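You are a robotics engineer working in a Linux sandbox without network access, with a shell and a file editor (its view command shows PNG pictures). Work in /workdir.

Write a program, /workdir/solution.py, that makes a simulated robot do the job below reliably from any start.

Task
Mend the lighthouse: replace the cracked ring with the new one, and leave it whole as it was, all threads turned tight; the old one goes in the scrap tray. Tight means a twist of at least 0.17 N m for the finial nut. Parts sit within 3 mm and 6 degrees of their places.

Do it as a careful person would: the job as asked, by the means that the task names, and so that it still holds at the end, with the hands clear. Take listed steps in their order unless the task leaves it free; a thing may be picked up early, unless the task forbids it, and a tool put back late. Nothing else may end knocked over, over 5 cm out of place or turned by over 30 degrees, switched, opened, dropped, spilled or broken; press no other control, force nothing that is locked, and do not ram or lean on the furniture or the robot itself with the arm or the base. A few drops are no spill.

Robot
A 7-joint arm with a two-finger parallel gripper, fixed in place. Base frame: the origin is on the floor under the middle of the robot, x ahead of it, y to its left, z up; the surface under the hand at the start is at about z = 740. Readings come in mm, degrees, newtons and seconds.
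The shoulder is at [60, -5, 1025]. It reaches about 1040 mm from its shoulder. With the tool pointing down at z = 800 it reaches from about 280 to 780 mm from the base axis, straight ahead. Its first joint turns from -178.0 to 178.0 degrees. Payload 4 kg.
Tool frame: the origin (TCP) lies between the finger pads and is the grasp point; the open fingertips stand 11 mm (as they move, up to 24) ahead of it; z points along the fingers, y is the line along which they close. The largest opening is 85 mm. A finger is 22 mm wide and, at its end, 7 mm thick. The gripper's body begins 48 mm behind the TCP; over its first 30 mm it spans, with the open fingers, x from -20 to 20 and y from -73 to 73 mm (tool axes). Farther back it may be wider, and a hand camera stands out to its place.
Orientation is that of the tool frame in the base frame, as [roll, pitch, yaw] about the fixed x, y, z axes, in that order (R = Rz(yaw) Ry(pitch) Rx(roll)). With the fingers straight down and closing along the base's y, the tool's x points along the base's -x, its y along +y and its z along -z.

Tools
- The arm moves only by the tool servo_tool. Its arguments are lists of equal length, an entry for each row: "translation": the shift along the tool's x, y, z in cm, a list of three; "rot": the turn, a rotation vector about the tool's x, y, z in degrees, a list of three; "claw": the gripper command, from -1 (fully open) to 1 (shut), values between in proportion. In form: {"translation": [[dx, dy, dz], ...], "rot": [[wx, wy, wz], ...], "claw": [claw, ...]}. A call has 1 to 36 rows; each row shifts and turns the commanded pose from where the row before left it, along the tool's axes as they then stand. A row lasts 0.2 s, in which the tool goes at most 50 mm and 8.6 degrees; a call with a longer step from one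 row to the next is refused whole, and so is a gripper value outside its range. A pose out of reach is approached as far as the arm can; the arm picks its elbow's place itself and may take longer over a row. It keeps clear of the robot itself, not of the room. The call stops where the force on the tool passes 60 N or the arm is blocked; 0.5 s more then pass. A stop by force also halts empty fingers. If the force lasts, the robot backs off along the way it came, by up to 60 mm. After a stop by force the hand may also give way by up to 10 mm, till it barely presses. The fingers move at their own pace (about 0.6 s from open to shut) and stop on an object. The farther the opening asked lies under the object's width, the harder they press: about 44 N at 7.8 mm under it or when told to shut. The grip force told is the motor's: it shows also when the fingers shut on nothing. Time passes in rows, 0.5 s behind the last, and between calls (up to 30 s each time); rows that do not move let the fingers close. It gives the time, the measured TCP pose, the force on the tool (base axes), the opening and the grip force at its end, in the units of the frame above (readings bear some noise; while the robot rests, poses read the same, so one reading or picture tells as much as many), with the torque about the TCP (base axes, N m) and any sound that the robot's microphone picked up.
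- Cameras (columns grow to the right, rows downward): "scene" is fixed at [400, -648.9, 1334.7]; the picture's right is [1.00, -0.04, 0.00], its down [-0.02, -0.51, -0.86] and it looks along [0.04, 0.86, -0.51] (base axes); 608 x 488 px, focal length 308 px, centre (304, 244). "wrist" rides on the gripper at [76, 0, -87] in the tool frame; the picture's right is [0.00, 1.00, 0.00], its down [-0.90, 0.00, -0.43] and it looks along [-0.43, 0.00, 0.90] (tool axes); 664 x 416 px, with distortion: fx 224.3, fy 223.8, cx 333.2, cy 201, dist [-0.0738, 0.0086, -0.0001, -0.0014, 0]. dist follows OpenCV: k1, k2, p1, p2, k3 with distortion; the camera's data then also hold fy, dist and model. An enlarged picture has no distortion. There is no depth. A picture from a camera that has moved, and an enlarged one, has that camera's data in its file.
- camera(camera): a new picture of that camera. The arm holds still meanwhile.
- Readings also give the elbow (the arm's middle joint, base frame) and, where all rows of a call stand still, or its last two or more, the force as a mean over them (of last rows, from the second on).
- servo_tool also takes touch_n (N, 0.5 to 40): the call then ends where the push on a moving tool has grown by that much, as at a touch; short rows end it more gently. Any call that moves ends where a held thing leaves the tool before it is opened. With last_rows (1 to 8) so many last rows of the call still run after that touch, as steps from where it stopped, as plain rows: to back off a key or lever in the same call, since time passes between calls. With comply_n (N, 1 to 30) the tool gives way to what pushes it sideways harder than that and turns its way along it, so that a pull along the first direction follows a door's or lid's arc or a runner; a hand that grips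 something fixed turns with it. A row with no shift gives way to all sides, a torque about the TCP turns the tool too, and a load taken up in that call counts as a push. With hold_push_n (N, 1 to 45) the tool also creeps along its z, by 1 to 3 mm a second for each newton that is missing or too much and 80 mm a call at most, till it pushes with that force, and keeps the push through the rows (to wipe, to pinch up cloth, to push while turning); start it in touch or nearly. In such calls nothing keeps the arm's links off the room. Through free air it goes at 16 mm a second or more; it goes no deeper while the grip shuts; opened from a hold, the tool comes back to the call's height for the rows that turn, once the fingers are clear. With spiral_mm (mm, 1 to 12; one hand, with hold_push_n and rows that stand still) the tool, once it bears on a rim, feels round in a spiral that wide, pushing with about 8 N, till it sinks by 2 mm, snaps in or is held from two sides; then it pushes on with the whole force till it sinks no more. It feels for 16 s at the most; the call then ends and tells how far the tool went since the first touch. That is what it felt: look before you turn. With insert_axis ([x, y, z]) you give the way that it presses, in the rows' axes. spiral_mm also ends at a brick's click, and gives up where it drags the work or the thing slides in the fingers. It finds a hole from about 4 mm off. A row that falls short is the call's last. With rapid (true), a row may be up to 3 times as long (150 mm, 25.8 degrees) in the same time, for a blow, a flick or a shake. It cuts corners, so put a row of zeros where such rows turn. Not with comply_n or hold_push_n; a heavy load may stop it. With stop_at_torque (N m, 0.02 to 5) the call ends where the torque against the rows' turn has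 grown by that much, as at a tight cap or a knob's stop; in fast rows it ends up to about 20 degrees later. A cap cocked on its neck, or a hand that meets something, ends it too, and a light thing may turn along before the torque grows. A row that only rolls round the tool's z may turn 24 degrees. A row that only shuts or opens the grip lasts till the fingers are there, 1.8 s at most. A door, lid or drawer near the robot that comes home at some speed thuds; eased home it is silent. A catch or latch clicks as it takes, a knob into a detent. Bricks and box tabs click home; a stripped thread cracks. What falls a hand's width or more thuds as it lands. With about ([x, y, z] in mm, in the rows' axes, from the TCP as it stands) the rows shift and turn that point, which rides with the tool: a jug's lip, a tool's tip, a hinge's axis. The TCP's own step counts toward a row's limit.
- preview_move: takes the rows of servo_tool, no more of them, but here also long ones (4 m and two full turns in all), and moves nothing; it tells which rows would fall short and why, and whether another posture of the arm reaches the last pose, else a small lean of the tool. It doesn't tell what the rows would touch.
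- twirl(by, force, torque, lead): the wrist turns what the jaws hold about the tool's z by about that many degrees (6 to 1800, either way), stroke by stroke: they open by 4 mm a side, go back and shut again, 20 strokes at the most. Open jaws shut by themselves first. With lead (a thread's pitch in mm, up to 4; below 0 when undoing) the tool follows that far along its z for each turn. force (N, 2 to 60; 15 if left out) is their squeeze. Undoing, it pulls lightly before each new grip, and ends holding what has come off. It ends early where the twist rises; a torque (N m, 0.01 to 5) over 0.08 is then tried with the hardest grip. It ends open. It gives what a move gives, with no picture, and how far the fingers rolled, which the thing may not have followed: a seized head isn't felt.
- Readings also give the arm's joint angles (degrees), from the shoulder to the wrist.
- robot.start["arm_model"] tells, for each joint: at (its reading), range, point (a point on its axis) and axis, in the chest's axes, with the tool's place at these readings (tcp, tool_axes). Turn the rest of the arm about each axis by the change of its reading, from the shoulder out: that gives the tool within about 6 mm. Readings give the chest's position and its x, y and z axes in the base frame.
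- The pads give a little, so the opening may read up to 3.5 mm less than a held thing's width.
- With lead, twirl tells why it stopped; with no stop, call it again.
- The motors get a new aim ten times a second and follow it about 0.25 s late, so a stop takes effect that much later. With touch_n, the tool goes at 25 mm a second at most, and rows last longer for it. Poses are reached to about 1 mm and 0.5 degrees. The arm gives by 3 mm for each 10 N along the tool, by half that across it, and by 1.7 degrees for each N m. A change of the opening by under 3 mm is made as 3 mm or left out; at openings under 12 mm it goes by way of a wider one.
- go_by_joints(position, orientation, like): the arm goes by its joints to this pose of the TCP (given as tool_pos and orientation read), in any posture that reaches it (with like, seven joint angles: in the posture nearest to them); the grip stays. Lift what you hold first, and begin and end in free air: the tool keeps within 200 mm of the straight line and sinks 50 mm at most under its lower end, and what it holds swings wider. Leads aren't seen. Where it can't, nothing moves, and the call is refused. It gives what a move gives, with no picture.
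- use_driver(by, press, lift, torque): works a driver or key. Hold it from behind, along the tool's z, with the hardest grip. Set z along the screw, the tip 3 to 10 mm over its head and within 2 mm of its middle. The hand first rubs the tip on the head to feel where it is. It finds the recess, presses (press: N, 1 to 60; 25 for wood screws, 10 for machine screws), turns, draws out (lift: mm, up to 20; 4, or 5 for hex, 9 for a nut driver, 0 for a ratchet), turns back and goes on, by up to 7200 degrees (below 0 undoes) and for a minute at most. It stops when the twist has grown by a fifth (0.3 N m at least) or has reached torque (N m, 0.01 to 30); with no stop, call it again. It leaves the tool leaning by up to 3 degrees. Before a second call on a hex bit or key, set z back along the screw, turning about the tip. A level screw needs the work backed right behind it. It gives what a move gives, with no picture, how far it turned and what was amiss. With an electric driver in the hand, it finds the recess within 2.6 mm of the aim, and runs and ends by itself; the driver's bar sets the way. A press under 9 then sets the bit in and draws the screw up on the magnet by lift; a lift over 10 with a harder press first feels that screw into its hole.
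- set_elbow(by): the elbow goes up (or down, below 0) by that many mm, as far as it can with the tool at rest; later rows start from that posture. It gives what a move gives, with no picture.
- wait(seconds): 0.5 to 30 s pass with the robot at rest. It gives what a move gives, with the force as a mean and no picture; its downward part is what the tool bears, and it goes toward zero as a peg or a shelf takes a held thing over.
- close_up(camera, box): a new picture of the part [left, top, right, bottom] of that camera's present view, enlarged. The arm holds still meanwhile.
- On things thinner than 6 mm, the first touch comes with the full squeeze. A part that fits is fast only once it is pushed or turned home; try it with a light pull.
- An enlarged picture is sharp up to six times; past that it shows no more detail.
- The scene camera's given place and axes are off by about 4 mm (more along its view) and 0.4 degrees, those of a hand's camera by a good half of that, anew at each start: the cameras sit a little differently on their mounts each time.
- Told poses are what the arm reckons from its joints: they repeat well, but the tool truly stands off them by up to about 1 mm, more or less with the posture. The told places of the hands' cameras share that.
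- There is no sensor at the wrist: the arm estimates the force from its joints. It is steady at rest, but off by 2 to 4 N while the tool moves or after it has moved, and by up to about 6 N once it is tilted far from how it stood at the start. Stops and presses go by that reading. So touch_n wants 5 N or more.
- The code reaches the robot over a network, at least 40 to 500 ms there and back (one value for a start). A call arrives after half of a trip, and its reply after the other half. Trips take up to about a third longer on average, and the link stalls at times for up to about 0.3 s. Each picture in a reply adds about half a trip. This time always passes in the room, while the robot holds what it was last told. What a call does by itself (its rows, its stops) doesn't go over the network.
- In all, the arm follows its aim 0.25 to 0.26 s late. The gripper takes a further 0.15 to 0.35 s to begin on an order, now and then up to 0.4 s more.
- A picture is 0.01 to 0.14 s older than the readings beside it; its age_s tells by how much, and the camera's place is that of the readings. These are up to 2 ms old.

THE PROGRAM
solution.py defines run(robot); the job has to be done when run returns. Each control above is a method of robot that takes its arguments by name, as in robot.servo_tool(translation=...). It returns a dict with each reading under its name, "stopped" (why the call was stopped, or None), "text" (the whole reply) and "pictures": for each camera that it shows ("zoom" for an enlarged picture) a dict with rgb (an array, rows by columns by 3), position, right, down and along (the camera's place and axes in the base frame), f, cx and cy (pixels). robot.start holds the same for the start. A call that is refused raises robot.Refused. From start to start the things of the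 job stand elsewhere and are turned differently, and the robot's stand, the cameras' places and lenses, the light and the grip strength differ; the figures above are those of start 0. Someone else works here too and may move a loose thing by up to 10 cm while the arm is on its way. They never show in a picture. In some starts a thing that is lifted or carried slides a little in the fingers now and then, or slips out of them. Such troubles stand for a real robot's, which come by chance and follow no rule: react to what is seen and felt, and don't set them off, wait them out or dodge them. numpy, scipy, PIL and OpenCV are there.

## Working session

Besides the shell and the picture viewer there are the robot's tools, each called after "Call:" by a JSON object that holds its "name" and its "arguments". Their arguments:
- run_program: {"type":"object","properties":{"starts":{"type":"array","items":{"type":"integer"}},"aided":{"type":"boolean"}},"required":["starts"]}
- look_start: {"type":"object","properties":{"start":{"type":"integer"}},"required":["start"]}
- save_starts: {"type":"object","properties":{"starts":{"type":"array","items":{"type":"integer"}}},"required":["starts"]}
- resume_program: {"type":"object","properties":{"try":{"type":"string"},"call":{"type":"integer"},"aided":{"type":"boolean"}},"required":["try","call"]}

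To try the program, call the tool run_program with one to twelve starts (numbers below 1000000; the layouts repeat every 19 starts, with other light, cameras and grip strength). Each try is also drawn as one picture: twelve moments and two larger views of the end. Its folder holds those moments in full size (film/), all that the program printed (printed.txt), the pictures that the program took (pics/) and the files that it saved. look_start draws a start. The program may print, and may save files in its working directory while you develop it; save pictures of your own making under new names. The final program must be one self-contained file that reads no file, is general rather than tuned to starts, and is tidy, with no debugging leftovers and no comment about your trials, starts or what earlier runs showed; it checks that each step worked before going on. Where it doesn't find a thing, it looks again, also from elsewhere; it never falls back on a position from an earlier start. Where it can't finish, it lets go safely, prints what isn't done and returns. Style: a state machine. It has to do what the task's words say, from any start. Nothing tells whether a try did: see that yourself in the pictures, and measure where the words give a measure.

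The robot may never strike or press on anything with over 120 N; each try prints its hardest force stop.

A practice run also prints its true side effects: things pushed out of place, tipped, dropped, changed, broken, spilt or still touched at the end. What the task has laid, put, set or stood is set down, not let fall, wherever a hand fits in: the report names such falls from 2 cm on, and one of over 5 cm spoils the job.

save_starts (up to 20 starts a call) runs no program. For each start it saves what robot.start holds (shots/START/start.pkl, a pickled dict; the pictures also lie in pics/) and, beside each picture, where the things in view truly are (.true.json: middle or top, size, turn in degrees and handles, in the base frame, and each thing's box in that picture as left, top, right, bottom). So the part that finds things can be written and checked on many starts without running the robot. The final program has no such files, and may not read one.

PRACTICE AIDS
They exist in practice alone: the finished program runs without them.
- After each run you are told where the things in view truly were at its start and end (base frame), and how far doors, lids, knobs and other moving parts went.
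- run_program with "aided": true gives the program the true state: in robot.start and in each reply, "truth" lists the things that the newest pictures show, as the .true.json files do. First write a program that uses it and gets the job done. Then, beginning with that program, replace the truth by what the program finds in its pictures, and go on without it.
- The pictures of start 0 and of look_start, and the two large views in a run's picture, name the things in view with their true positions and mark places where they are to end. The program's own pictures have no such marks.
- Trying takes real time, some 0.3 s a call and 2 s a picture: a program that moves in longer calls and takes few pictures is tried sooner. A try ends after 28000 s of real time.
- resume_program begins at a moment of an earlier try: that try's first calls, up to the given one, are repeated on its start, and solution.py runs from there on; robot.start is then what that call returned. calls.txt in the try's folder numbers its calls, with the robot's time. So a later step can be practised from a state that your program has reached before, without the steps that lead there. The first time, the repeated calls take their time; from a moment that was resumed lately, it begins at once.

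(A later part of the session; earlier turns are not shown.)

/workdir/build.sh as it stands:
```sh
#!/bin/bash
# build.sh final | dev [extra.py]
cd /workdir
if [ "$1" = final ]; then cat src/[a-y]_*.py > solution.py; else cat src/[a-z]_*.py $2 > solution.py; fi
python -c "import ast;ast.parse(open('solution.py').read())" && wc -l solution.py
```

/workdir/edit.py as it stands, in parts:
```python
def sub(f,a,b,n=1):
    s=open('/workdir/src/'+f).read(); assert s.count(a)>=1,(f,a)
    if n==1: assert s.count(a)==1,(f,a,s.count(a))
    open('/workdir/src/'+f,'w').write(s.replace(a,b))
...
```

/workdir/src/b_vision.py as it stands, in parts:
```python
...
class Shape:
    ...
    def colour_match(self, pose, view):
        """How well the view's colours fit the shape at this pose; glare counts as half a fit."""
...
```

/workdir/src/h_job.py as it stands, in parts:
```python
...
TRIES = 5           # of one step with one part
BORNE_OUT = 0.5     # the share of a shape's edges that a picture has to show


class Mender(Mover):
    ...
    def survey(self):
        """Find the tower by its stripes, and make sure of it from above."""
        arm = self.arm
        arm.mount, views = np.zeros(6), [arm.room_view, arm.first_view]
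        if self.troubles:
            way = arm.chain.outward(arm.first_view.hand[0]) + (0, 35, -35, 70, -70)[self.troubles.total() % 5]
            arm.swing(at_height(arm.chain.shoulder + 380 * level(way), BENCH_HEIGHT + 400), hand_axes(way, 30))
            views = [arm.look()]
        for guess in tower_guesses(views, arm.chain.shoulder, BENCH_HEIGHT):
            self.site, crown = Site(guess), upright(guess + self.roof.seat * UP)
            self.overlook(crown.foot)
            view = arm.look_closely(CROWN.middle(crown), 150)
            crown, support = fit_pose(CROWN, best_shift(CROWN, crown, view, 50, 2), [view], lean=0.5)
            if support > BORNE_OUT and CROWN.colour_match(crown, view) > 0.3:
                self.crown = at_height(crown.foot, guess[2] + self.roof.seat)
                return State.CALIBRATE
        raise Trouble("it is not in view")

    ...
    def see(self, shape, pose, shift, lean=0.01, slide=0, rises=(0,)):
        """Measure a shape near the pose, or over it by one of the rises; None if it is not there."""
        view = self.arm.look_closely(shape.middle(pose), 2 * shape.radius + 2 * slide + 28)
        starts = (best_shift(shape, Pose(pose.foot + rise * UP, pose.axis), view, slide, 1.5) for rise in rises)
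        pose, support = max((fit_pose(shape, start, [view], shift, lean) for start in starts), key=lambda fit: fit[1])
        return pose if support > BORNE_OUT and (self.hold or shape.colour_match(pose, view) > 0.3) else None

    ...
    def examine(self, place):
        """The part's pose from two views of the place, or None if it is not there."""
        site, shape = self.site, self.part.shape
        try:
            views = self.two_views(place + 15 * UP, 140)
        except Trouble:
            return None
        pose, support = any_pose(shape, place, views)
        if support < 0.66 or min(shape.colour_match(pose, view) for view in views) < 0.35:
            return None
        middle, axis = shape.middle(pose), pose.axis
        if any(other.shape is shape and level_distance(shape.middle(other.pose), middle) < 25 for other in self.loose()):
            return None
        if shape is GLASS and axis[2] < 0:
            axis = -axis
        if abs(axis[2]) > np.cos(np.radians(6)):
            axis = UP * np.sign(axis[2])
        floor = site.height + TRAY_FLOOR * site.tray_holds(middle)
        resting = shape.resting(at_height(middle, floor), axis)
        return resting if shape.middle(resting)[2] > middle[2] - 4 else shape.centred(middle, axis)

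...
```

```bash
cd /workdir && cat src/g_hand.py src/z_dev.py drop.py
```

```text
# ----------------------------------------------------------------- getting about the bench

class Mover:
    """Chooses poses for the hand, and takes it there clear of all that is known to stand about."""

    def __init__(self, robot):
        self.arm = Arm(robot)
        self.site = None
        self.parts = kit()
        self.old, self.new, _, self.gallery, self.glass, self.roof, self.nut = self.parts
        self.stack = [self.old, *self.parts[2:]]
        self.part = None            # the one being worked on
        self.hold = None            # its pose in the tool frame, while it is held
        self.rod_heading = None     # of the hand, for all work on the rod

    def loose(self):
        return [part for part in self.parts if part.pose and part not in self.stack and part is not self.part]

    def posts(self):
        top = max([part.seat + part.shape.height for part in self.stack], default=self.new.seat)
        return self.site.posts(top, self.loose())

    def held_pose(self):
        return self.hold.moved(self.arm.axes, self.arm.tcp)

    def headings(self, point, step=10.0):
        return self.arm.chain.outward(point) + np.arange(-150, 150.1, step)

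    def strain(self, tcp, axes):
        """A cost for nearness to the joints' limits and for rolling the hand far."""
        angles, ease = self.arm.chain.posture(tcp, axes)
        if ease < 4:
            return np.inf
        return 2 * max(28 - ease, 0) + 0.15 * abs(angles[6] - self.arm.joints[6])

    def crowding(self, tcp, axes, opening, middle):
        """A cost for the hand's nearness to things, as it works on a part with this middle."""
        points = tcp + hand_points(opening) @ axes.T
        gaps = clearance(points, self.posts())
        if gaps[:2].min() < 2:
            return np.inf
        low = np.clip(1 - (points[:, 2] - self.site.height) / 140, 0, 1)
        unknown = ~self.site.is_bare(points) & (level_distance(points, middle) > 36)
        ease_above = self.arm.chain.posture(tcp + 220 * UP, axes)[1]
        return (3 * max(15 - gaps[:3].min(), 0) + 4 * max(8 - gaps[3:].min(initial=8), 0)
                + 150 * (low @ unknown) / (low.sum() + 1) + min(max(15 - ease_above, 0), 25))

    @staticmethod
    def cheapest(options, what):
        """The last entries of the option that begins with the least cost."""
        best = min(options, key=lambda option: option[0], default=[np.inf])
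        if best[0] == np.inf:
            raise Trouble(f"there is no way to {what}")
        return best[1:]

    def free_air(self, tcp, axes):
        """A place well over all things, drawn toward the robot as far as its reach needs."""
        high, inward = at_height(tcp, max(tcp[2], self.site.height + 345)), -level(self.arm.chain.outward(tcp))
        places = (high + pull * inward for pull in range(0, 300, 20))
        return next((place for place in places if self.arm.chain.posture(place, axes)[1] > 8), high)

    def clear_height(self, poses, posts):
        """The height from which the hand, and what it holds, pass over the posts at all these poses."""
        points, height = hand_points(self.arm.width), -np.inf
        if self.hold:
            points = np.vstack([points, self.part.shape.points(self.hold)])
        for tcp, axes in poses:
            at = at_height(tcp, 0) + points @ axes.T
            over = np.linalg.norm(at[:, None, :2] - posts[:, :2], axis=-1) < posts[:, 2] + 20
            tops = np.where(over, posts[:, 3], self.site.height + 20).max(1)
            height = max(height, (tops + 16 - at[:, 2]).max())
        return height

    def travel(self, tcp, axes):
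        """Rise as far as the way needs, cross over and come straight down to the pose."""
        arm, laps = self.arm, self.arm.laps_to(tcp, axes)
        height = self.clear_height(glide(arm.aim, (tcp, axes), 30, laps), self.posts())
        above = at_height(tcp, max(height, tcp[2]))
        try:
            arm.rise_to(height)
            wrist = [arm.chain.posture(*pose)[0][5] for pose in glide(arm.aim, (above, axes), 12, laps)]
            if arm.twisted or min(wrist) < 5 or max(wrist) > arm.chain.limits[5, 1]:
                raise FellShort("there is no straight way")
            arm.move(above, axes, speed=120, laps=laps)
        except FellShort:
            self.swing_over(tcp, axes)
        arm.raise_elbow()
        arm.move(tcp, axes)

    def swing_over(self, tcp, axes):
        """Get over the pose by way of free air, where the arm can change its posture."""
        arm, everywhere = self.arm, np.array([[0, 0, np.inf, self.site.rod_tip[2] + 15]])
        height = self.clear_height([arm.aim], everywhere)
        try:
            arm.rise_to(height)
            arm.move(self.free_air(*arm.aim))
        except FellShort:
            if arm.tcp[2] < height + 15:
                arm.move(at_height(arm.tcp, height + 40), hand_axes(heading_of(arm.axes), 10), speed=60)
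        arm.swing(self.free_air(tcp, axes), axes)
        arm.move(at_height(tcp, max(tcp[2], self.clear_height([(tcp, axes)], everywhere))), axes)

    def viewpoint(self, point, slant=0.0, unlike=None):
        """A pose high over the bench that has the point in view beyond the fingers, at about this slant."""
        options = []
        for heading, tilt, side in product(self.headings(point, 25), (0, 12, 25, 39), (-0.55, 0, 0.55)):
            axes = hand_axes(heading, tilt)
            sight = axes @ unit(np.array([-0.2, side, 1]))
            eye = point + sight * (BENCH_HEIGHT + 430 - point[2]) / sight[2]
            tcp = eye - axes @ CAMERA_IN_TOOL
            cost = self.strain(tcp, axes) + abs(angle_between(sight, -UP) - slant)
            if level_distance(point, self.site.foot) > 35:
                line = point + np.linspace(0.05, 0.5, 10)[:, None] * (eye - point)
                cost += 2 * max(25 - clearance(line, self.posts()[1:2])[0], 0)
            if unlike is not None:
                cost += 2 * max(58 - angle_between(sight, point - unlike.eye), 0)
            options.append((cost, tcp, axes))
        return self.cheapest(options, "look there")

    def overlook(self, point, **options):
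        self.travel(*self.viewpoint(point, **options))

    def two_views(self, point, size):
        """Enlarged pictures of the point from two sides."""
        views = [None]
        for _ in range(2):
            self.overlook(point, slant=32, unlike=views[-1])
            views.append(self.arm.look_closely(point, size))
        return views[1:]

    def look_around(self):
        view = self.arm.look()
        self.site.note(view)
        return view

    def plan_grip(self, part, tried):
        """The hand's pose for taking a loose part, how it is then held, and its tilt for letting go."""
        pose, options, holds = part.pose, [], {}
        middle = part.shape.middle(pose)
        for heading, tilt in self.grip_ways(part):
            axes = hand_axes(heading, tilt)
            across = pose.axis @ axes[:, 1]
            if abs(across) > 0.25:
                continue
            axes = turn_between(axes[:, 1], unit(axes[:, 1] - across * pose.axis)) @ axes
            lean = np.degrees(np.arctan2(pose.axis @ axes[:, 0], -pose.axis @ axes[:, 2]))
            release, regrips = release_tilt(part, lean)
            if release is None:
                continue
            key = round(lean), round(tilt)
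            if key not in holds:
                holds[key] = hold_for(part, lean, [tilt, release])
            hold, cover = holds[key]
            tcp = pose.foot - axes @ hold.foot
            cost = self.strain(tcp, axes) + 70 * regrips + 10 * max(1.5 - cover, 0) + 60 * abs(across)
            cost += 60 * sum(np.linalg.norm(rotvec(axes.T @ other)) < 25 for other in tried[1:])
            if part.heading is not None:
                cost += min(2 * abs(wrap(heading - part.heading)), 35)
            if cost < np.inf:
                cost += self.crowding(tcp, axes, part.width + SPARE_OPENING, middle)
            options.append((cost, tcp, axes, hold, release))
        return self.cheapest(options, f"take the {part.name}")

    def grip_ways(self, part):
        """Headings and tilts of the hand that are worth trying on the part as it lies."""
        pose = part.pose
        if pose.lean < 2:
            return [(heading, tilt) for heading in self.headings(pose.foot) for tilt in {part.tilt, 20.0, 0.0}]
        tilts = np.arange(TILT_RANGE[0], TILT_RANGE[1] + 1, 5)
        if pose.lean > 178:
            return [(heading, tilt) for heading in self.headings(pose.foot, 15) for tilt in TILT_RANGE]
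        ways = []
        for heading in bearing(pose.axis) + np.arange(0, 360, 15):
            direct = part.tilt - np.degrees(np.arctan2(pose.axis @ level(heading), pose.axis[2]))
            ways += [(heading, tilt) for tilt in [*tilts, direct] if TILT_RANGE[0] <= tilt <= TILT_RANGE[1]]
        return ways

    def plan_release(self, place, tilt, opening):
        """The hand's pose for setting the held part down on this place."""
        shape, options = self.part.shape, []
        for heading in self.headings(place):
            axes = hand_axes(heading, tilt)
            axis = axes @ self.hold.axis
            if angle_between(axis, UP) < 6:
                axes, axis = turn_between(axis, UP) @ axes, UP
            tcp = shape.resting(place, axis).foot - axes @ self.hold.foot
            cost = self.strain(tcp, axes)
            if cost < np.inf:
                cost += self.crowding(tcp, axes, opening, place)
                cost += 30 * abs(axis @ level(self.arm.chain.outward(place)))
            options.append((cost, tcp, axes))
        return self.cheapest(options, f"set the {self.part.name} down")

    def free_spot(self, shunned):
        """A place on bare bench, near the tower and within easy reach, with room all round."""
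        site, shoulder = self.site, self.arm.chain.shoulder
        room = site.room()
        for x, y, radius, _ in [*self.posts(), *[(*spot[:2], 0, 0) for spot in shunned]]:
            room = np.minimum(room, level_distance(site.cells, np.array([x, y, 0])) - radius)
        reach = level_distance(site.cells, shoulder)
        farthest = min(level_distance(site.foot, shoulder) + 30, 640)
        under_wrist = np.min([level_distance(site.cells, site.foot + ahead * level(self.rod_heading))
                              for ahead in range(0, 240, 30)], 0)
        cost = (level_distance(site.cells, site.foot) + 5 * np.maximum(80 - room, 0) + 1e4 * (room < 45)
                + 3 * np.maximum(135 - under_wrist, 0)
                + 3 * np.maximum(370 - reach, 0) + 3 * np.maximum(reach - farthest, 0))
        if cost.min() > 1e4:
            raise Trouble("there is no bare spot on the bench")
        return site.cells.reshape(-1, 3)[cost.argmin()]




# ===== development wrapper (not part of the final program) =====
import sys, pickle, time, traceback, os
np.set_printoptions(suppress=True, precision=2, linewidth=200)
_T = {}; _N = [0, 0]; _M = [None]; _Q = [None]
class _Spy:
    def __init__(s, robot, start):
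        s._r = robot; s.start = start; s.Refused = robot.Refused
    def __getattr__(s, k):
        f = getattr(s._r, k)
        def g(**a):
            r = f(**a); _N[0] += 1
            for t in r.get('truth', []): _T[t['name']] = dict(t, call=_N[0])
            if r.get('pictures') and _M[0]:
                pic = list(r['pictures'].values())[0]; arm = _M[0].arm
                pickle.dump((pic, {k: v for k, v in arm.reading.items() if k != 'pictures'}, arm.mount, dict(_T)), open('v%03d.pkl' % _N[0], 'wb'))
            x = [l for l in r['text'].split('\n') if l.startswith(('heard', 'stopped', 'fingers rolled')) or 'short' in l or 'reach' in l]
            if x: print('      [%d] %s t=%s tcp %s w %s F %s: %s' % (_N[0], k, r.get('time_s'), r.get('tool_pos'), r.get('width'), r.get('ft_force'), ' / '.join(l[:70] for l in x)))
            if k in ('go_by_joints', 'set_elbow'): print('      [%d] %s' % (_N[0], k), r['tool_pos'], _Q[0], '->', r['joint angles'], r['elbow'])
            if 'joint angles' in r: _Q[0] = r['joint angles']
            return r
        return g
_NAME = {'new ring': 'ring'}
def _err(shape, pose, name):
    t = _T.get(_NAME.get(name, name))
    if not t or 'centre' not in t: return ''
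    return 'err %s lean %.1f/%s%s' % ((shape.middle(pose) - t['centre']).round(1), pose.lean, t.get('tilt'), '' if t['call'] == _N[0] else ' (old)')
_fit = fit_pose; _quiet = [0]; _L = []
def fit_pose(shape, pose, views, *a, **k):
    p, s = _fit(shape, pose, views, *a, **k); _L.append((p, s, views[0]))
    if not _quiet[0]:
        m = _M[0]; name = next((q.name for q in ([m.part] if m.part else []) + list(m.parts) if q.shape.profile is shape.profile), 'rod' if shape is ROD_TIP else 'crown')
        print('   [%d] fit %s sup %.2f col %.2f foot %s moved %s %s' % (_N[0], name, s, shape.colour_match(p, views[0]), p.foot, p.foot - pose.foot, _err(shape, p, name)))
    return p, s
_any = any_pose
def any_pose(shape, place, views):
    _quiet[0] = 1; t = time.time(); p, s = _any(shape, place, views); _quiet[0] = 0
    print('   [%d] any_pose sup %.2f col %s foot %s axis %s %s %.1fs' % (_N[0], s, [round(shape.colour_match(p, v), 2) for v in views], p.foot, p.axis, _err(shape, p, _M[0].part.name), time.time() - t))
    return p, s
_see = Mender.see
def see(m, shape, pose, *a, **k):
    _quiet[0] = 1; _L.clear(); r = _see(m, shape, pose, *a, **k); _quiet[0] = 0
    p, s, v = max(_L, key=lambda e: e[1]); name = next((q.name for q in ([m.part] if m.part else []) + list(m.parts) if q.shape.profile is shape.profile), 'crown')
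    print('   [%d] see %s %s sup %.2f col %.2f foot %s moved %s %s' % (_N[0], name, 'ok' if r else 'NO', s, shape.colour_match(p, v), p.foot, p.foot - pose.foot, _err(shape, p, name)))
    return r
Mender.see = see
def _tap(name, show):
    f = globals()[name]
    def g(*a, **k):
        r = f(*a, **k); print('   [%d] %s' % (_N[0], name), show(r)); return r
    globals()[name] = g
_tap('part_guesses', lambda r: [(p[:2].round().tolist(), round(m, 2)) for p, m in sorted(r, key=lambda e: -e[1])[:4]])
_tap('tray_in', lambda r: (r, _T.get('scrap tray', {}).get('top')))
_tap('calibrate', lambda r: (r, _T.get('lantern roof', {}).get('centre')))
_cheap = Mover.cheapest
def _cheapest(options, what):
    r = _cheap(options, what)
    if what != 'look there': print('   plan %s cost %.0f' % (what, min(o[0] for o in options)), (r[0], 'heading %.0f tilt %.0f' % (heading_of(r[1]), np.degrees(np.arcsin(r[1][2, 0])))) if len(r) > 1 else r)
    return r
Mover.cheapest = staticmethod(_cheapest)
def _dump(m):
    def plain(o):
        if isinstance(o, Part): return ('part', m.parts.index(o))
        if isinstance(o, Pose): return ('pose', o.foot, o.axis)
        if isinstance(o, list): return [plain(x) for x in o]
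        return o
    lost = [p.lost_at for p in m.parts]
    d = {k: plain(v) for k, v in m.__dict__.items() if k not in ('arm', 'site', 'parts', 'troubles', 'state')}
    return dict(d=d, lost=lost, headings=[p.heading for p in m.parts], state=m.state.name, poses=[plain(p.pose) for p in m.parts], site=m.site and m.site.__dict__, arm={k: getattr(m.arm, k) for k in ('mount', 'opening', 'least_width', 'aim')})
def _restore(m, s):
    def full(o):
        if isinstance(o, tuple) and o and isinstance(o[0], str): return m.parts[o[1]] if o[0] == 'part' else Pose(o[1], o[2])
        if isinstance(o, list): return [full(x) for x in o]
        return o
    for k, v in s['d'].items(): setattr(m, k, full(v))
    for p, q in zip(m.parts, s['poses']): p.pose = full(q)
    for p, h in zip(m.parts, s.get('headings', [])): p.heading = h
    for p, h in zip(m.parts, s.get('lost', [])): p.lost_at = h
    if 'lost' not in s:
        if m.glass.pose: m.glass.lost_at, m.glass.pose = m.glass.pose.foot, None
        if s['state'] == 'FIND': m.part.lost_at, m.part.pose = m.part.pose.foot, None
    m.site = Site(s['site']['foot']); m.site.__dict__.update(s['site']); m.arm.__dict__.update(s['arm']); m.state = State[s['state']]
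def _wrap(name):
    f = getattr(Mender, name)
    def g(m):
        if m.state.name.lower() == name:
            if name != 'decide': print('== [%d] t=%s %s %s  stack %s' % (_N[0], m.arm.reading['time_s'], name, m.part and m.part.name, len(m.stack)))
            pickle.dump(_dump(m), open('s%03d_%s.pkl' % (_N[0], name), 'wb'))
            r = HOOK(m, name)
            if r: return r
        return f(m)
    setattr(Mender, name, g)
for _s in State:
    if _s is not State.DONE: _wrap(_s.name.lower())
RESUME = None
def HOOK(m, name): return None
def run(robot):
    out = sys.stdout; sys.stdout = open('log.txt', 'w', buffering=1)
    start = robot.start
    if start['time_s'] > 1:
        import glob
        d, n = min(RESUME, key=lambda e: np.linalg.norm(pickle.load(open(glob.glob('/workdir/runs/%s/s%03d_*.pkl' % e)[0], 'rb'))['arm']['aim'][0] - start['tool_pos'])); start = pickle.load(open('/workdir/runs/%s/start.pkl' % d, 'rb')); _N[0] = n
    pickle.dump(dict(start), open('start.pkl', 'wb'))
    for t in start.get('truth', []): _T[t['name']] = dict(t, call=0)
    m = _M[0] = Mender(_Spy(robot, start))
    if _N[0]:
        import glob
        _restore(m, pickle.load(open(sorted(glob.glob('/workdir/runs/%s/s%03d_*.pkl' % (d, n)), key=os.path.getmtime)[0], 'rb'))); m.arm.reading = robot.start
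    try: m.run()
    except Exception: traceback.print_exc(file=sys.stdout)
    print('END t=%s calls %d' % (m.arm.reading['time_s'], _N[0]))
    sys.stdout = out
    print(''.join(l[:150] for l in open('log.txt') if not l.startswith(('  ', '==')))[-900:])

# practice: let parts fall on the way
DROP_PARTS = None; DROP_P = 0.2; DROP_MAX = 3
_dropped = []; _rng = [None]; _rows0 = Arm._rows
def _rows_drop(arm, rows, **options):
    m = _M[0]
    if _rng[0] is None: _rng[0] = np.random.default_rng(int(abs(arm.first_view.rgb.sum())) % 100000)
    rng = _rng[0]
    if (arm.least_width and m.hold and not options and len(rows) >= 4 and m.part not in m.stack and m.part.name not in _dropped and len(_dropped) < DROP_MAX
            and (DROP_PARTS is None or m.part.name in DROP_PARTS) and m.state.name in ('SET_ASIDE', 'SCRAP', 'THREAD', 'START_NUT') and m.held_pose().foot[2] > 790 and rng.random() < DROP_P):
        k = int(rng.integers(1, len(rows) + 1)); _dropped.append(m.part.name)
        shifts, turns = np.array(rows[:k]).transpose(1, 0, 2); claw = 1 - 2 * arm.opening / 85; wide = 1 - 2 * (arm.width + 8) / 85
        arm._call('servo_tool', translation=(shifts / 10).tolist(), rot=turns.tolist(), claw=([claw] * k + [wide] * 3)[-k:])
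        print('DROP %s at %s in %s' % (m.part.name, m.held_pose().foot.round(), m.state.name))
        arm._call('wait', seconds=1)
        return _rows0(arm, np.zeros((1, 2, 3)))
    return _rows0(arm, rows, **options)
Arm._rows = _rows_drop
```

```bash
cd /workdir && grep -h "any_pose" runs/01[6-9]_*/log.txt runs/02*/log.txt | awk '{print}' | sed 's/foot.*axis[^]]*]//' | cut -c1-120 | sort -k4 -n | awk '$4>0.55' | head -120
```

```text
   [273] any_pose sup 0.56 col [0.86, 0.49]  err [ 1.3 -0.4 -3.8] lean 3.8/12 39.7s
   [548] any_pose sup 0.56 col [0.06, 0.02]  err [  5.1 145.1  -9.5] lean 97.2/90 19.5s
   [350] any_pose sup 0.57 col [0.8, 0.99]  err [-120.1  388.7   23.3] lean 65.8/180 18.7s
   [356] any_pose sup 0.57 col [0.48, 0.88]  err [ 0.5  2.3 -4.8] lean 8.0/12 24.3s
   [364] any_pose sup 0.57 col [0.05, 0.09]  err [  6.8 144.5 -12.7] lean 80.7/90 19.3s
   [529] any_pose sup 0.57 col [0.0, 0.0]  err [134.9 227.3   5.9] lean 92.9/90 20.4s
   [591] any_pose sup 0.57 col [0.99, 0.4]  err [ 6.5  2.2 -9.2] lean 162.6/12 14.0s
   [613] any_pose sup 0.57 col [0.99, 0.86]  err [ -21.9 1021.7  763.2] lean 69.9/94 12.0s
   [441] any_pose sup 0.58 col [0.01, 0.0]  err [139.5 184.1  -6.4] lean 85.9/90 20.1s
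   [497] any_pose sup 0.59 col [0.18, 0.6]  err [ 298.2 -322.1    6.9] lean 115.3/0 12.5s
   [605] any_pose sup 0.63 col [0.29, 0.54]  err [  47.3 -251.5    8.2] lean 87.4/0 17.9s
   [409] any_pose sup 0.64 col [0.57, 0.78]  err [-0.9  1.6  0.5] lean 0.9/0 5.5s
   [295] any_pose sup 0.66 col [0.33, 0.61]  err [ 649.3 -654.7  743.5] lean 87.6/94 17.9s
   [94] any_pose sup 0.70 col [0.61, 0.69]  err [-2.1 -1.3  0. ] lean 90.1/90 5.5s
   [130] any_pose sup 0.78 col [0.81, 0.73]  err [2.  0.7 0.2] lean 1.1/0 12.5s
   [220] any_pose sup 0.80 col [0.89, 0.86]  err [-0.2 -0.1  0.6] lean 0.5/0 23.6s
   [642] any_pose sup 0.81 col [0.34, 0.32]  err [-0.9  0.7 -0.4] lean 90.0/90 20.8s
   [192] any_pose sup 0.82 col [1.0, 1.0]  err [-0.3  0.3  0.7] lean 1.8/0 20.9s
   [45] any_pose sup 0.82 col [0.98, 0.97]  err [ 0.5  0.5 -3.1] lean 0.1/0 18.1s
   [321] any_pose sup 0.83 col [0.33, 0.59]  err [-1.3  0.4 -0.5] lean 89.9/90 19.8s
   [360] any_pose sup 0.84 col [0.96, 0.92]  err [-1.6  0.8 -0. ] lean 179.4/180 14.2s
   [46] any_pose sup 0.84 col [1.0, 1.0]  err [-0.5  0.3  0.9] lean 0.3/0 31.3s
   [144] any_pose sup 0.85 col [0.92, 0.59]  err [-1.4  0.4 -0.5] lean 78.3/79 11.7s
   [152] any_pose sup 0.85 col [0.88, 0.76]  err [-0.8 -0.3  0.2] lean 11.8/12 13.0s
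   [47] any_pose sup 0.85 col [1.0, 1.0]  err [-0.  -1.4  0.3] lean 0.2/0 34.1s
   [55] any_pose sup 0.85 col [0.97, 0.97]  err [ 0.9  0.2 -2. ] lean 0.7/0 5.2s
   [397] any_pose sup 0.86 col [0.45, 0.35]  err [-0.1  1.2 -1.4] lean 89.9/90 19.2s
   [481] any_pose sup 0.86 col [0.32, 0.37]  err [-0.6  1.  -1.3] lean 89.7/90 19.8s
   [48] any_pose sup 0.86 col [1.0, 1.0]  err [0.5 0.9 0.2] lean 0.4/0 25.8s
   [51] any_pose sup 0.86 col [0.97, 0.97]  err [ 2.1  2.3 -0.2] lean 0.6/0 19.0s
   [559] any_pose sup 0.86 col [0.33, 0.45]  err [-0.7  0.3 -0.4] lean 89.7/90 20.7s
   [144] any_pose sup 0.87 col [0.94, 0.62]  err [-1.4  0.5 -0.5] lean 78.1/79 12.2s
   [154] any_pose sup 0.87 col [0.91, 0.95]  err [ 0.5  0.  -2. ] lean 178.5/180 22.8s
   [192] any_pose sup 0.87 col [1.0, 0.99]  err [-0.1 -1.   0.7] lean 0.3/0 6.3s
   [42] any_pose sup 0.87 col [1.0, 1.0]  err [ 0.9  0.3 -0.4] lean 0.2/0 20.9s
   [47] any_pose sup 0.87 col [1.0, 0.96]  err [-1.  -0.9  0.3] lean 0.4/0 28.8s
   [40] any_pose sup 0.88 col [0.97, 0.97]  err [-0.7  0.1 -0.4] lean 0.5/0 19.1s
   [40] any_pose sup 0.88 col [1.0, 1.0]  err [ 0.4  1.7 -0.4] lean 0.6/0 14.3s
   [419] any_pose sup 0.88 col [1.0, 1.0]  err [ 644.5 -783.3  730.1] lean 0.5/94 11.6s
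   [45] any_pose sup 0.88 col [1.0, 0.99]  err [ 0.7  2.1 -0.5] lean 0.9/0 20.1s
   [45] any_pose sup 0.88 col [1.0, 1.0]  err [ 1.   1.4 -0.2] lean 0.8/0 29.8s
   [47] any_pose sup 0.88 col [0.97, 1.0]  err [ 0.8  0.7 -0.7] lean 0.4/0 27.8s
   [40] any_pose sup 0.89 col [0.97, 0.97]  err [0.1 0.4 1.2] lean 0.7/0 18.8s
   [40] any_pose sup 0.89 col [1.0, 0.97]  err [ 0.3 -1.2 -1. ] lean 0.7/0 18.4s
   [45] any_pose sup 0.89 col [1.0, 1.0]  err [ 1.6  1.3 -0.8] lean 0.2/0 28.6s
   [39] any_pose sup 0.90 col [1.0, 1.0]  err [ 0.5 -0.  -0.8] lean 0.1/0 20.5s
   [405] any_pose sup 0.90 col [0.6, 0.6]  err [ 0.7 -0.1 -1.1] lean 90.0/90 5.8s
   [41] any_pose sup 0.90 col [1.0, 1.0]  err [ 0.9 -0.5 -0.1] lean 0.1/0 21.7s
   [42] any_pose sup 0.90 col [0.98, 0.99]  err [ 1.3 -0.1 -0.6] lean 0.2/0 8.5s
   [46] any_pose sup 0.90 col [0.97, 0.97]  err [ 0.4  1.  -1. ] lean 0.6/0 9.5s
   [46] any_pose sup 0.90 col [0.99, 1.0]  err [ 0.9 -1.   0.4] lean 0.1/0 16.1s
   [46] any_pose sup 0.90 col [1.0, 0.97]  err [ 0.  -1.2  3. ] lean 0.6/0 21.0s
   [46] any_pose sup 0.90 col [1.0, 0.99]  err [ 2.3 -1.  -1.2] lean 0.4/0 30.3s
   [233] any_pose sup 0.91 col [0.94, 0.94]  err [ 0.2 -0.7 -0.1] lean 178.4/180 23.7s
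   [44] any_pose sup 0.91 col [1.0, 1.0]  err [ 0.5 -0.5 -1. ] lean 0.1/0 8.8s
   [45] any_pose sup 0.91 col [1.0, 1.0]  err [ 1.3  0.1 -0.2] lean 0.1/0 25.8s
   [45] any_pose sup 0.91 col [1.0, 1.0]  err [0.4 0.6 0.4] lean 0.4/0 15.2s
   [46] any_pose sup 0.91 col [1.0, 1.0]  err [-0.6 -0.4  0.3] lean 0.3/0 26.0s
   [47] any_pose sup 0.91 col [0.97, 0.97]  err [-0.2  1.   1.1] lean 0.6/0 23.1s
   [47] any_pose sup 0.91 col [0.97, 0.97]  err [2.1 0.3 0. ] lean 0.5/0 9.1s
   [206] any_pose sup 0.92 col [0.99, 1.0]  err [ 2.4 -0.9 -0.5] lean 0.5/0 6.8s
   [44] any_pose sup 0.92 col [0.99, 0.99]  err [ 0.7 -0.1 -0.5] lean 0.2/0 19.2s
   [46] any_pose sup 0.92 col [1.0, 1.0]  err [-0.6  0.9  0.1] lean 0.6/0 33.5s
   [669] any_pose sup 0.92 col [0.36, 0.34]  err [-0.5  0.6 -1.1] lean 90.1/90 19.2s
   [146] any_pose sup 0.93 col [0.97, 0.94]  err [-1.6  1.6 -1.3] lean 0.5/0 11.2s
   [327] any_pose sup 0.93 col [0.48, 0.63]  err [ 0.3 -0.4 -0.7] lean 0.2/180 20.4s
   [328] any_pose sup 0.93 col [0.84, 0.95]  err [-0.7  0.4  0.6] lean 89.9/90 16.7s
   [47] any_pose sup 0.93 col [0.98, 0.97]  err [ 0.4  1.  -0.4] lean 0.5/0 9.2s
   [481] any_pose sup 0.93 col [0.34, 0.39]  err [-0.3  0.5 -0.8] lean 90.1/90 19.1s
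   [404] any_pose sup 0.94 col [0.34, 0.38]  err [-0.4  0.5 -1.4] lean 90.1/90 20.0s
   [101] any_pose sup 0.95 col [0.73, 0.67]  err [ 0.3 -0.3  0.2] lean 0.6/0 6.7s
   [114] any_pose sup 0.95 col [0.71, 0.71]  err [ 0.9 -0.3  0.2] lean 139.3/139 7.2s
   [121] any_pose sup 0.95 col [0.88, 0.87]  err [-0.7 -0.4  0.4] lean 0.4/0 9.7s
   [46] any_pose sup 0.95 col [1.0, 1.0]  err [-0.2 -0.2 -0.3] lean 0.1/0 14.5s
   [47] any_pose sup 0.95 col [1.0, 1.0]  err [-1.5  0.6  0.5] lean 0.2/0 22.0s
   [46] any_pose sup 0.96 col [1.0, 1.0]  err [-1.1  0.3  0.2] lean 0.1/0 25.6s
   [112] any_pose sup 0.97 col [0.93, 0.91]  err [0.4 0.8 0.5] lean 0.3/0 9.6s
   [194] any_pose sup 0.97 col [0.99, 1.0]  err [0.6 0.  0.9] lean 0.1/0 18.6s
   [331] any_pose sup 0.97 col [0.68, 0.75]  err [-0.9  0.7 -0.4] lean 0.3/0 5.8s
   [401] any_pose sup 0.97 col [0.76, 0.73]  err [-0.8 -1.5  1.1] lean 0.3/0 8.6s
   [130] any_pose sup 0.98 col [0.9, 0.93]  err [-1.  -1.5  0.9] lean 0.3/0 6.6s
   [314] any_pose sup 0.98 col [0.95, 0.87]  err [1.1 0.2 0.4] lean 0.3/0 25.6s
   [105] any_pose sup 0.99 col [0.92, 0.91]  err [-0.7  1.3  0.7] lean 0.3/0 9.9s
   [113] any_pose sup 0.99 col [0.87, 0.93]  err [ -50.9  -29.1 -213.4] lean 179.9/0 (old) 8.2s
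   [125] any_pose sup 0.99 col [0.85, 0.82]  err [-4.  -4.7 -2.4] lean 179.7/154 (old) 6.5s
   [273] any_pose sup 0.99 col [0.92, 0.86]  err [-0.3  0.6 -0.6] lean 0.1/0 5.5s
```

```bash
cd /workdir && grep -h "\] see " runs/01[6-9]_*/log.txt runs/02*/log.txt | awk '{for(i=1;i<=NF;i++) if($i=="col") c=$(i+1); if (c<0.45) print}' | cut -c1-150 | sort -k8 | head -60; ls runs | tail -30
```

```text
   [390] see finial nut NO sup 0.00 col 0.00 foot [449.49 108.52 739.96] moved [ 6.  -7.5  0. ] err [ 56.5 -62.5  -0. ] lean 0.0/0
   [315] see lantern glass NO sup 0.08 col 0.00 foot [513.29 -42.48 739.83] moved [-12.21  -4.28   0.  ] err [34.3 25.5 -6.2] lean 0.0/90
   [454] see new ring NO sup 0.00 col 0.00 foot [543.48 -41.86 740.63] moved [12.  -1.5  0. ] err [  54.5 -380.9   -3.4] lean 0.0/0
   [311] see lantern glass NO sup 0.89 col 0.00 foot [549.72 166.76 878.47] moved [-0.44  0.57 -5.36] err [ 70.7 235.  132.5] lean 0.9/90
   [311] see lantern glass NO sup 0.87 col 0.00 foot [550.27 165.76 878.12] moved [ 0.18 -0.16 -5.71] err [ 71.2 233.7 132.1] lean 0.4/90
   [105] see lantern roof NO sup 0.79 col 0.00 foot [553.2  269.   908.52] moved [ 2.82  2.95 -1.15] err [ 92.2  63.  165.5] lean 0.0/139
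   [306] see lantern glass NO sup 0.45 col 0.00 foot [599.03 116.7  882.76] moved [-1.11 -0.05 -1.2 ] err [174.9  57.7 142.8] lean 0.7/180
   [332] see narrow band NO sup 1.00 col 0.03 foot [548.89 215.43 847.01] moved [-0.64 -0.45 -1.21] err [-165.1  239.5  107. ] lean 0.2/180
   [286] see lamp gallery NO sup 0.94 col 0.05 foot [596.15 114.68 957.72] moved [0.47 0.41 0.79] err [1.1 0.7 1.2] lean 0.2/0
   [289] see lamp gallery NO sup 0.93 col 0.07 foot [596.13 114.67 957.73] moved [0.46 0.4  0.79] err [1.1 0.7 1.2] lean 0.2/0
   [260] see lamp gallery NO sup 0.95 col 0.11 foot [596.11 114.07 957.11] moved [0.41 0.44 1.34] err [0.1 1.  1.6] lean 0.3/0
   [257] see lamp gallery NO sup 0.95 col 0.12 foot [596.1  114.06 957.07] moved [0.41 0.44 1.3 ] err [0.1 1.  1.6] lean 0.3/0
   [315] see lamp gallery NO sup 0.95 col 0.15 foot [595.98 113.92 957.27] moved [ 0.21 -0.52  1.42] err [1.  0.9 0.8] lean 0.0/0
   [181] see new ring NO sup 0.00 col 0.21 foot [637.27 -34.27 740.28] moved [ 6.32 12.13  0.  ] err [-15.7 -35.3   0.3] lean 0.0/0
   [267] see lamp gallery ok sup 0.84 col 0.38 foot [428.   -30.47 739.65] moved [0.35 0.34 0.  ] err [1.  0.5 0.2] lean 0.0/0
   [322] see lamp gallery ok sup 0.84 col 0.39 foot [427.25 -30.66 739.65] moved [ 0.07 -0.32  0.  ] err [0.2 0.3 0.2] lean 0.0/0
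   [263] see lantern roof NO sup 0.34 col 0.42 foot [436.54  32.93 740.55] moved [-9.34 12.13  0.  ] err [33.5  2.9  0.5] lean 0.0/0
   [129] see lamp gallery ok sup 0.88 col 0.42 foot [489.35 -27.4  740.05] moved [-0.23 -0.03  0.  ] err [-0.6 -0.4  0.5] lean 0.0/0
   [272] see lamp gallery ok sup 0.89 col 0.43 foot [427.84 -30.72 739.66] moved [-0.16 -0.25  0.  ] err [0.8 0.3 0.2] lean 0.0/0
   [252] see lamp gallery ok sup 0.90 col 0.44 foot [489.52 -27.45 740.05] moved [ 0.16 -0.05  0.  ] err [-0.5 -0.5  0.5] lean 0.0/0
017_start105
017_start11
017_start110
017_start12
017_start120
017_start14
017_start16
017_start18
017_start5
017_start7
017_start8
017_start9
018_start101
018_start102
018_start103
018_start104
018_start106
018_start107
018_start108
018_start109
018_start111
018_start112
018_start113
018_start120
019_start106
020_start111
021_start112
022_start106
023_start106
024_start112
```

```bash
cd /workdir && cat edit.py && python - <<'E'
from edit import *
f='src/h_job.py'
sub(f,"BORNE_OUT = 0.5     # the share of a shape's edges that a picture has to show\n",
"BORNE_OUT = 0.5     # the share of a shape's edges that a picture has to show\nCOLOURED = 0.22     # and how well its colours have to fit\n")
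sub(f,"CROWN.colour_match(crown, view) > 0.3:","CROWN.colour_match(crown, view) > COLOURED:")
sub(f,"shape.colour_match(pose, view) > 0.3) else None","shape.colour_match(pose, view) > COLOURED) else None")
sub(f,"if support < 0.66 or min(shape.colour_match(pose, view) for view in views) < 0.35:","if support < 0.68 or min(shape.colour_match(pose, view) for view in views) < COLOURED:")
E
grep -n "COLOURED" src/h_job.py; cat > /tmp/r.py <<'E'
RESUME=[('018_start106',134),('023_start106',311)]
E
ls runs/023_start106 | grep '^s' | tail -20; grep -n "^==" runs/023_start106/log.txt | tail -20; ./build.sh dev /tmp/r.py
```

```text
def sub(f,a,b,n=1):
    s=open('/workdir/src/'+f).read(); assert s.count(a)>=1,(f,a)
    if n==1: assert s.count(a)==1,(f,a,s.count(a))
    open('/workdir/src/'+f,'w').write(s.replace(a,b))
def between(f,a,b,new):
    s=open('/workdir/src/'+f).read(); assert s.count(a)==1,(f,a,s.count(a)); i=s.index(a); j=s.index(b,i+1) if b else len(s)
    open('/workdir/src/'+f,'w').write(s[:i]+new+s[j:])
s193_pick_up.pkl
s205_thread.pkl
s227_decide.pkl
s227_pick_up.pkl
s239_thread.pkl
s259_decide.pkl
s259_pick_up.pkl
s271_set_aside.pkl
s280_decide.pkl
s280_pick_up.pkl
s288_thread.pkl
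s311_decide.pkl
s311_find.pkl
s391_find.pkl
s471_find.pkl
s548_find.pkl
s630_find.pkl
s709_give_up.pkl
solution.py
start.pkl
1:== [134] t=432.6 find lamp gallery  stack 2
4:== [144] t=450.2 lift_off narrow band  stack 2
6:== [156] t=483.6 set_aside narrow band  stack 1
10:== [164] t=496.9 lift_off cracked ring  stack 1
12:== [178] t=522.2 scrap cracked ring  stack 0
20:== [193] t=544.7 pick_up new ring  stack 0
23:== [205] t=566.4 thread new ring  stack 0
28:== [227] t=599.3 pick_up narrow band  stack 1
31:== [239] t=618.8 thread narrow band  stack 1
36:== [259] t=648.7 pick_up lamp gallery  stack 2
41:== [271] t=674.8 set_aside lamp gallery  stack 2
47:== [280] t=690.1 pick_up lamp gallery  stack 2
50:== [288] t=703.7 thread lamp gallery  stack 2
60:== [311] t=742.4 find lantern glass  stack 3
92:== [391] t=1042.5 find lantern glass  stack 3
124:== [471] t=1364.3 find lantern glass  stack 3
150:== [548] t=1686.0 find lantern glass  stack 3
186:== [630] t=2006.0 find lantern glass  stack 3
216:== [709] t=2320.7 give_up lantern glass  stack 3
1843 solution.pyTraceback (most recent call last):
  File "<stdin>", line 3, in <module>
  File "/workdir/edit.py", line 2, in sub
    s=open('/workdir/src/'+f).read(); assert s.count(a)>=1,(f,a)
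      ~~~~^^^^^^^^^^^^^^^^^^^
FileNotFoundError: [Errno 2] No such file or directory: '/workdir/src/src/h_job.py'
```

```bash
cd /workdir && python - <<'E'
from edit import *
f='h_job.py'
sub(f,"BORNE_OUT = 0.5     # the share of a shape's edges that a picture has to show\n",
"BORNE_OUT = 0.5     # the share of a shape's edges that a picture has to show\nCOLOURED = 0.22     # and how well its colours have to fit\n")
sub(f,"CROWN.colour_match(crown, view) > 0.3:","CROWN.colour_match(crown, view) > COLOURED:")
sub(f,"shape.colour_match(pose, view) > 0.3) else None","shape.colour_match(pose, view) > COLOURED) else None")
sub(f,"if support < 0.66 or min(shape.colour_match(pose, view) for view in views) < 0.35:","if support < 0.68 or min(shape.colour_match(pose, view) for view in views) < COLOURED:")
E
grep -n "COLOURED" src/h_job.py; cat > /tmp/r.py <<'E'
RESUME=[('023_start106',311)]
E
./build.sh dev /tmp/r.py; head -3 runs/023_start106/calls.txt; wc -l runs/023_start106/calls.txt
```

```text
7:COLOURED = 0.22     # and how well its colours have to fit
83:            if support > BORNE_OUT and CROWN.colour_match(crown, view) > COLOURED:
156:        return pose if support > BORNE_OUT and (self.hold or shape.colour_match(pose, view) > COLOURED) else None
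241:        if support < 0.68 or min(shape.colour_match(pose, view) for view in views) < COLOURED:
1844 solution.py
1 4.4 s servo_tool
2 5.3 s servo_tool
3 5.6 s close_up
710 runs/023_start106/calls.txt
```

Call:
{"name": "resume_program", "arguments": {"try": "023_start106", "call": 311, "aided": true}}

```text
start 106: the program ran to its end; ended at 1268 s after 192 calls; force stops 0; side effects: none; picture: runs/025_start106/film.png
truly, at the start (base frame, mm): tower foot middle [550.0, 166.0, 783.0], turned -90.0 degrees; wide band middle [550.0, 166.0, 809.0], turned -90.0 degrees; ring middle [631.0, -45.0, 753.0], turned 168.0 degrees; narrow band middle [550.0, 166.0, 861.0], turned -90.0 degrees; lamp gallery middle [550.0, 166.0, 889.0], turned -90.0 degrees; lantern glass middle [550.0, 166.0, 897.0], turned -90.0 degrees; lantern roof middle [550.0, 166.0, 920.0], turned -90.0 degrees; finial nut middle [550.0, 166.0, 942.0], turned -90.0 degrees; cracked ring middle [550.0, 166.0, 835.0], turned -90.0 degrees; scrap tray top [605.0, 376.0, 744.0], turned -63.0 degrees; rock base middle [550.0, 150.0, 839.0], turned -90.0 degrees
truly, at the end (base frame, mm): tower foot middle [550.0, 166.0, 783.0], turned -90.0 degrees; wide band middle [550.0, 166.0, 809.0], turned -90.0 degrees; ring middle [549.0, 166.0, 835.0], turned 176.0 degrees; narrow band middle [551.0, 167.0, 861.0], turned -88.0 degrees; lamp gallery middle [551.0, 167.0, 889.0], turned 151.0 degrees; lantern glass middle [551.0, 167.0, 897.0], turned 38.0 degrees; lantern roof middle [550.0, 167.0, 920.0], turned 61.0 degrees; finial nut middle [550.0, 166.0, 942.0], turned 138.0 degrees; cracked ring middle [603.0, 376.0, 757.0], turned -99.0 degrees; scrap tray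 top [605.0, 376.0, 744.0], turned -63.0 degrees; scrap tray middle [605.0, 376.0, 751.0], turned -63.0 degrees; rock base middle [550.0, 150.0, 839.0], turned -90.0 degrees
pick_up, finial nut: it is no longer where it was
The new ring is in, the nut is tight, and the cracked ring is in the scrap tray.
END t=1266.7 calls 503
```

```bash
cd /workdir && cp -r src src_025 && awk 'length>110 {print FILENAME": "FNR": "length": "$0}' src/[a-h]_*.py
```

```text
src/b_vision.py: 55: 117:         return self.corrected(np.r_[0, 0, 0, rotvec(turn_between(sighted - self.eye, point - self.eye)) @ self.axes])
src/b_vision.py: 271: 111:     offset = offsets[1:-1][best] + 0.25 * np.clip((after - before) / (2 * here - before - after + 1e-6), -1, 1)
src/b_vision.py: 321: 115:                 [view.corrected(np.r_[slack, 0, 0, 0, 0]) for view, slack in zip(views, state[5:].reshape(-1, 2))])
src/b_vision.py: 323: 112:     state, support = fit_edges(shape, np.zeros(len(spread)), place, spread, [*np.geomspace(reach, 0.6, 5), 0.6])
src/d_arm.py: 123: 114:         rows = [((b - a) @ before, rotvec(before.T @ after)) for (a, before), (b, after) in zip(poses, poses[1:])]
src/d_arm.py: 181: 113:         reply = self._call("go_by_joints", position=tcp.tolist(), like=self.chain.posture(tcp, axes)[0].tolist(),
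src/e_find.py: 39: 116:         off = [2 * (view.project(middle) - uv) / view.pixels_per_mm(middle) for view, uv in zip(corrected, sighted)]
src/e_find.py: 80: 115:     filled = 1 - tint(view.colour(middles + np.vstack([around, around / 2]) * 0.9 * shape.radius), "bench").mean(1)
src/e_find.py: 125: 115:         best = max(best, best_fit(sight(shape, middle, axis, views, 6) for axis in nearby), key=lambda fit: fit[1])
src/f_site.py: 54: 117:                       for way in self.tray_bearing + np.arange(0, 360, 90) for along in np.linspace(-half, half, 11)]
src/g_hand.py: 58: 111:         high, inward = at_height(tcp, max(tcp[2], self.site.height + 345)), -level(self.arm.chain.outward(tcp))
src/g_hand.py: 168: 111:             return [(heading, tilt) for heading in self.headings(pose.foot) for tilt in {part.tilt, 20.0, 0.0}]
src/h_job.py: 76: 111:             arm.swing(at_height(arm.chain.shoulder + 380 * level(way), BENCH_HEIGHT + 400), hand_axes(way, 30))
src/h_job.py: 112: 114:         self.rod_heading = outward + np.copysign(ROD_YAW, (self.site.tray - self.site.foot) @ level(outward + 90))
src/h_job.py: 154: 112:         starts = (best_shift(shape, Pose(pose.foot + rise * UP, pose.axis), view, slide, 1.5) for rise in rises)
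src/h_job.py: 155: 118:         pose, support = max((fit_pose(shape, start, [view], shift, lean) for start in starts), key=lambda fit: fit[1])
src/h_job.py: 156: 113:         return pose if support > BORNE_OUT and (self.hold or shape.colour_match(pose, view) > COLOURED) else None
src/h_job.py: 227: 111:         free = (level_distance(cells, site.foot) > 38) & (level_distance(cells, self.arm.chain.shoulder) < 800)
src/h_job.py: 244: 121:         if any(other.shape is shape and level_distance(shape.middle(other.pose), middle) < 25 for other in self.loose()):
src/h_job.py: 398: 114:         rod, support = fit_pose(ROD_TIP, best_shift(ROD_TIP, rod, view, 3, 0.25), [view], (1, 1, 0.01), 0.01, 0.6)
```

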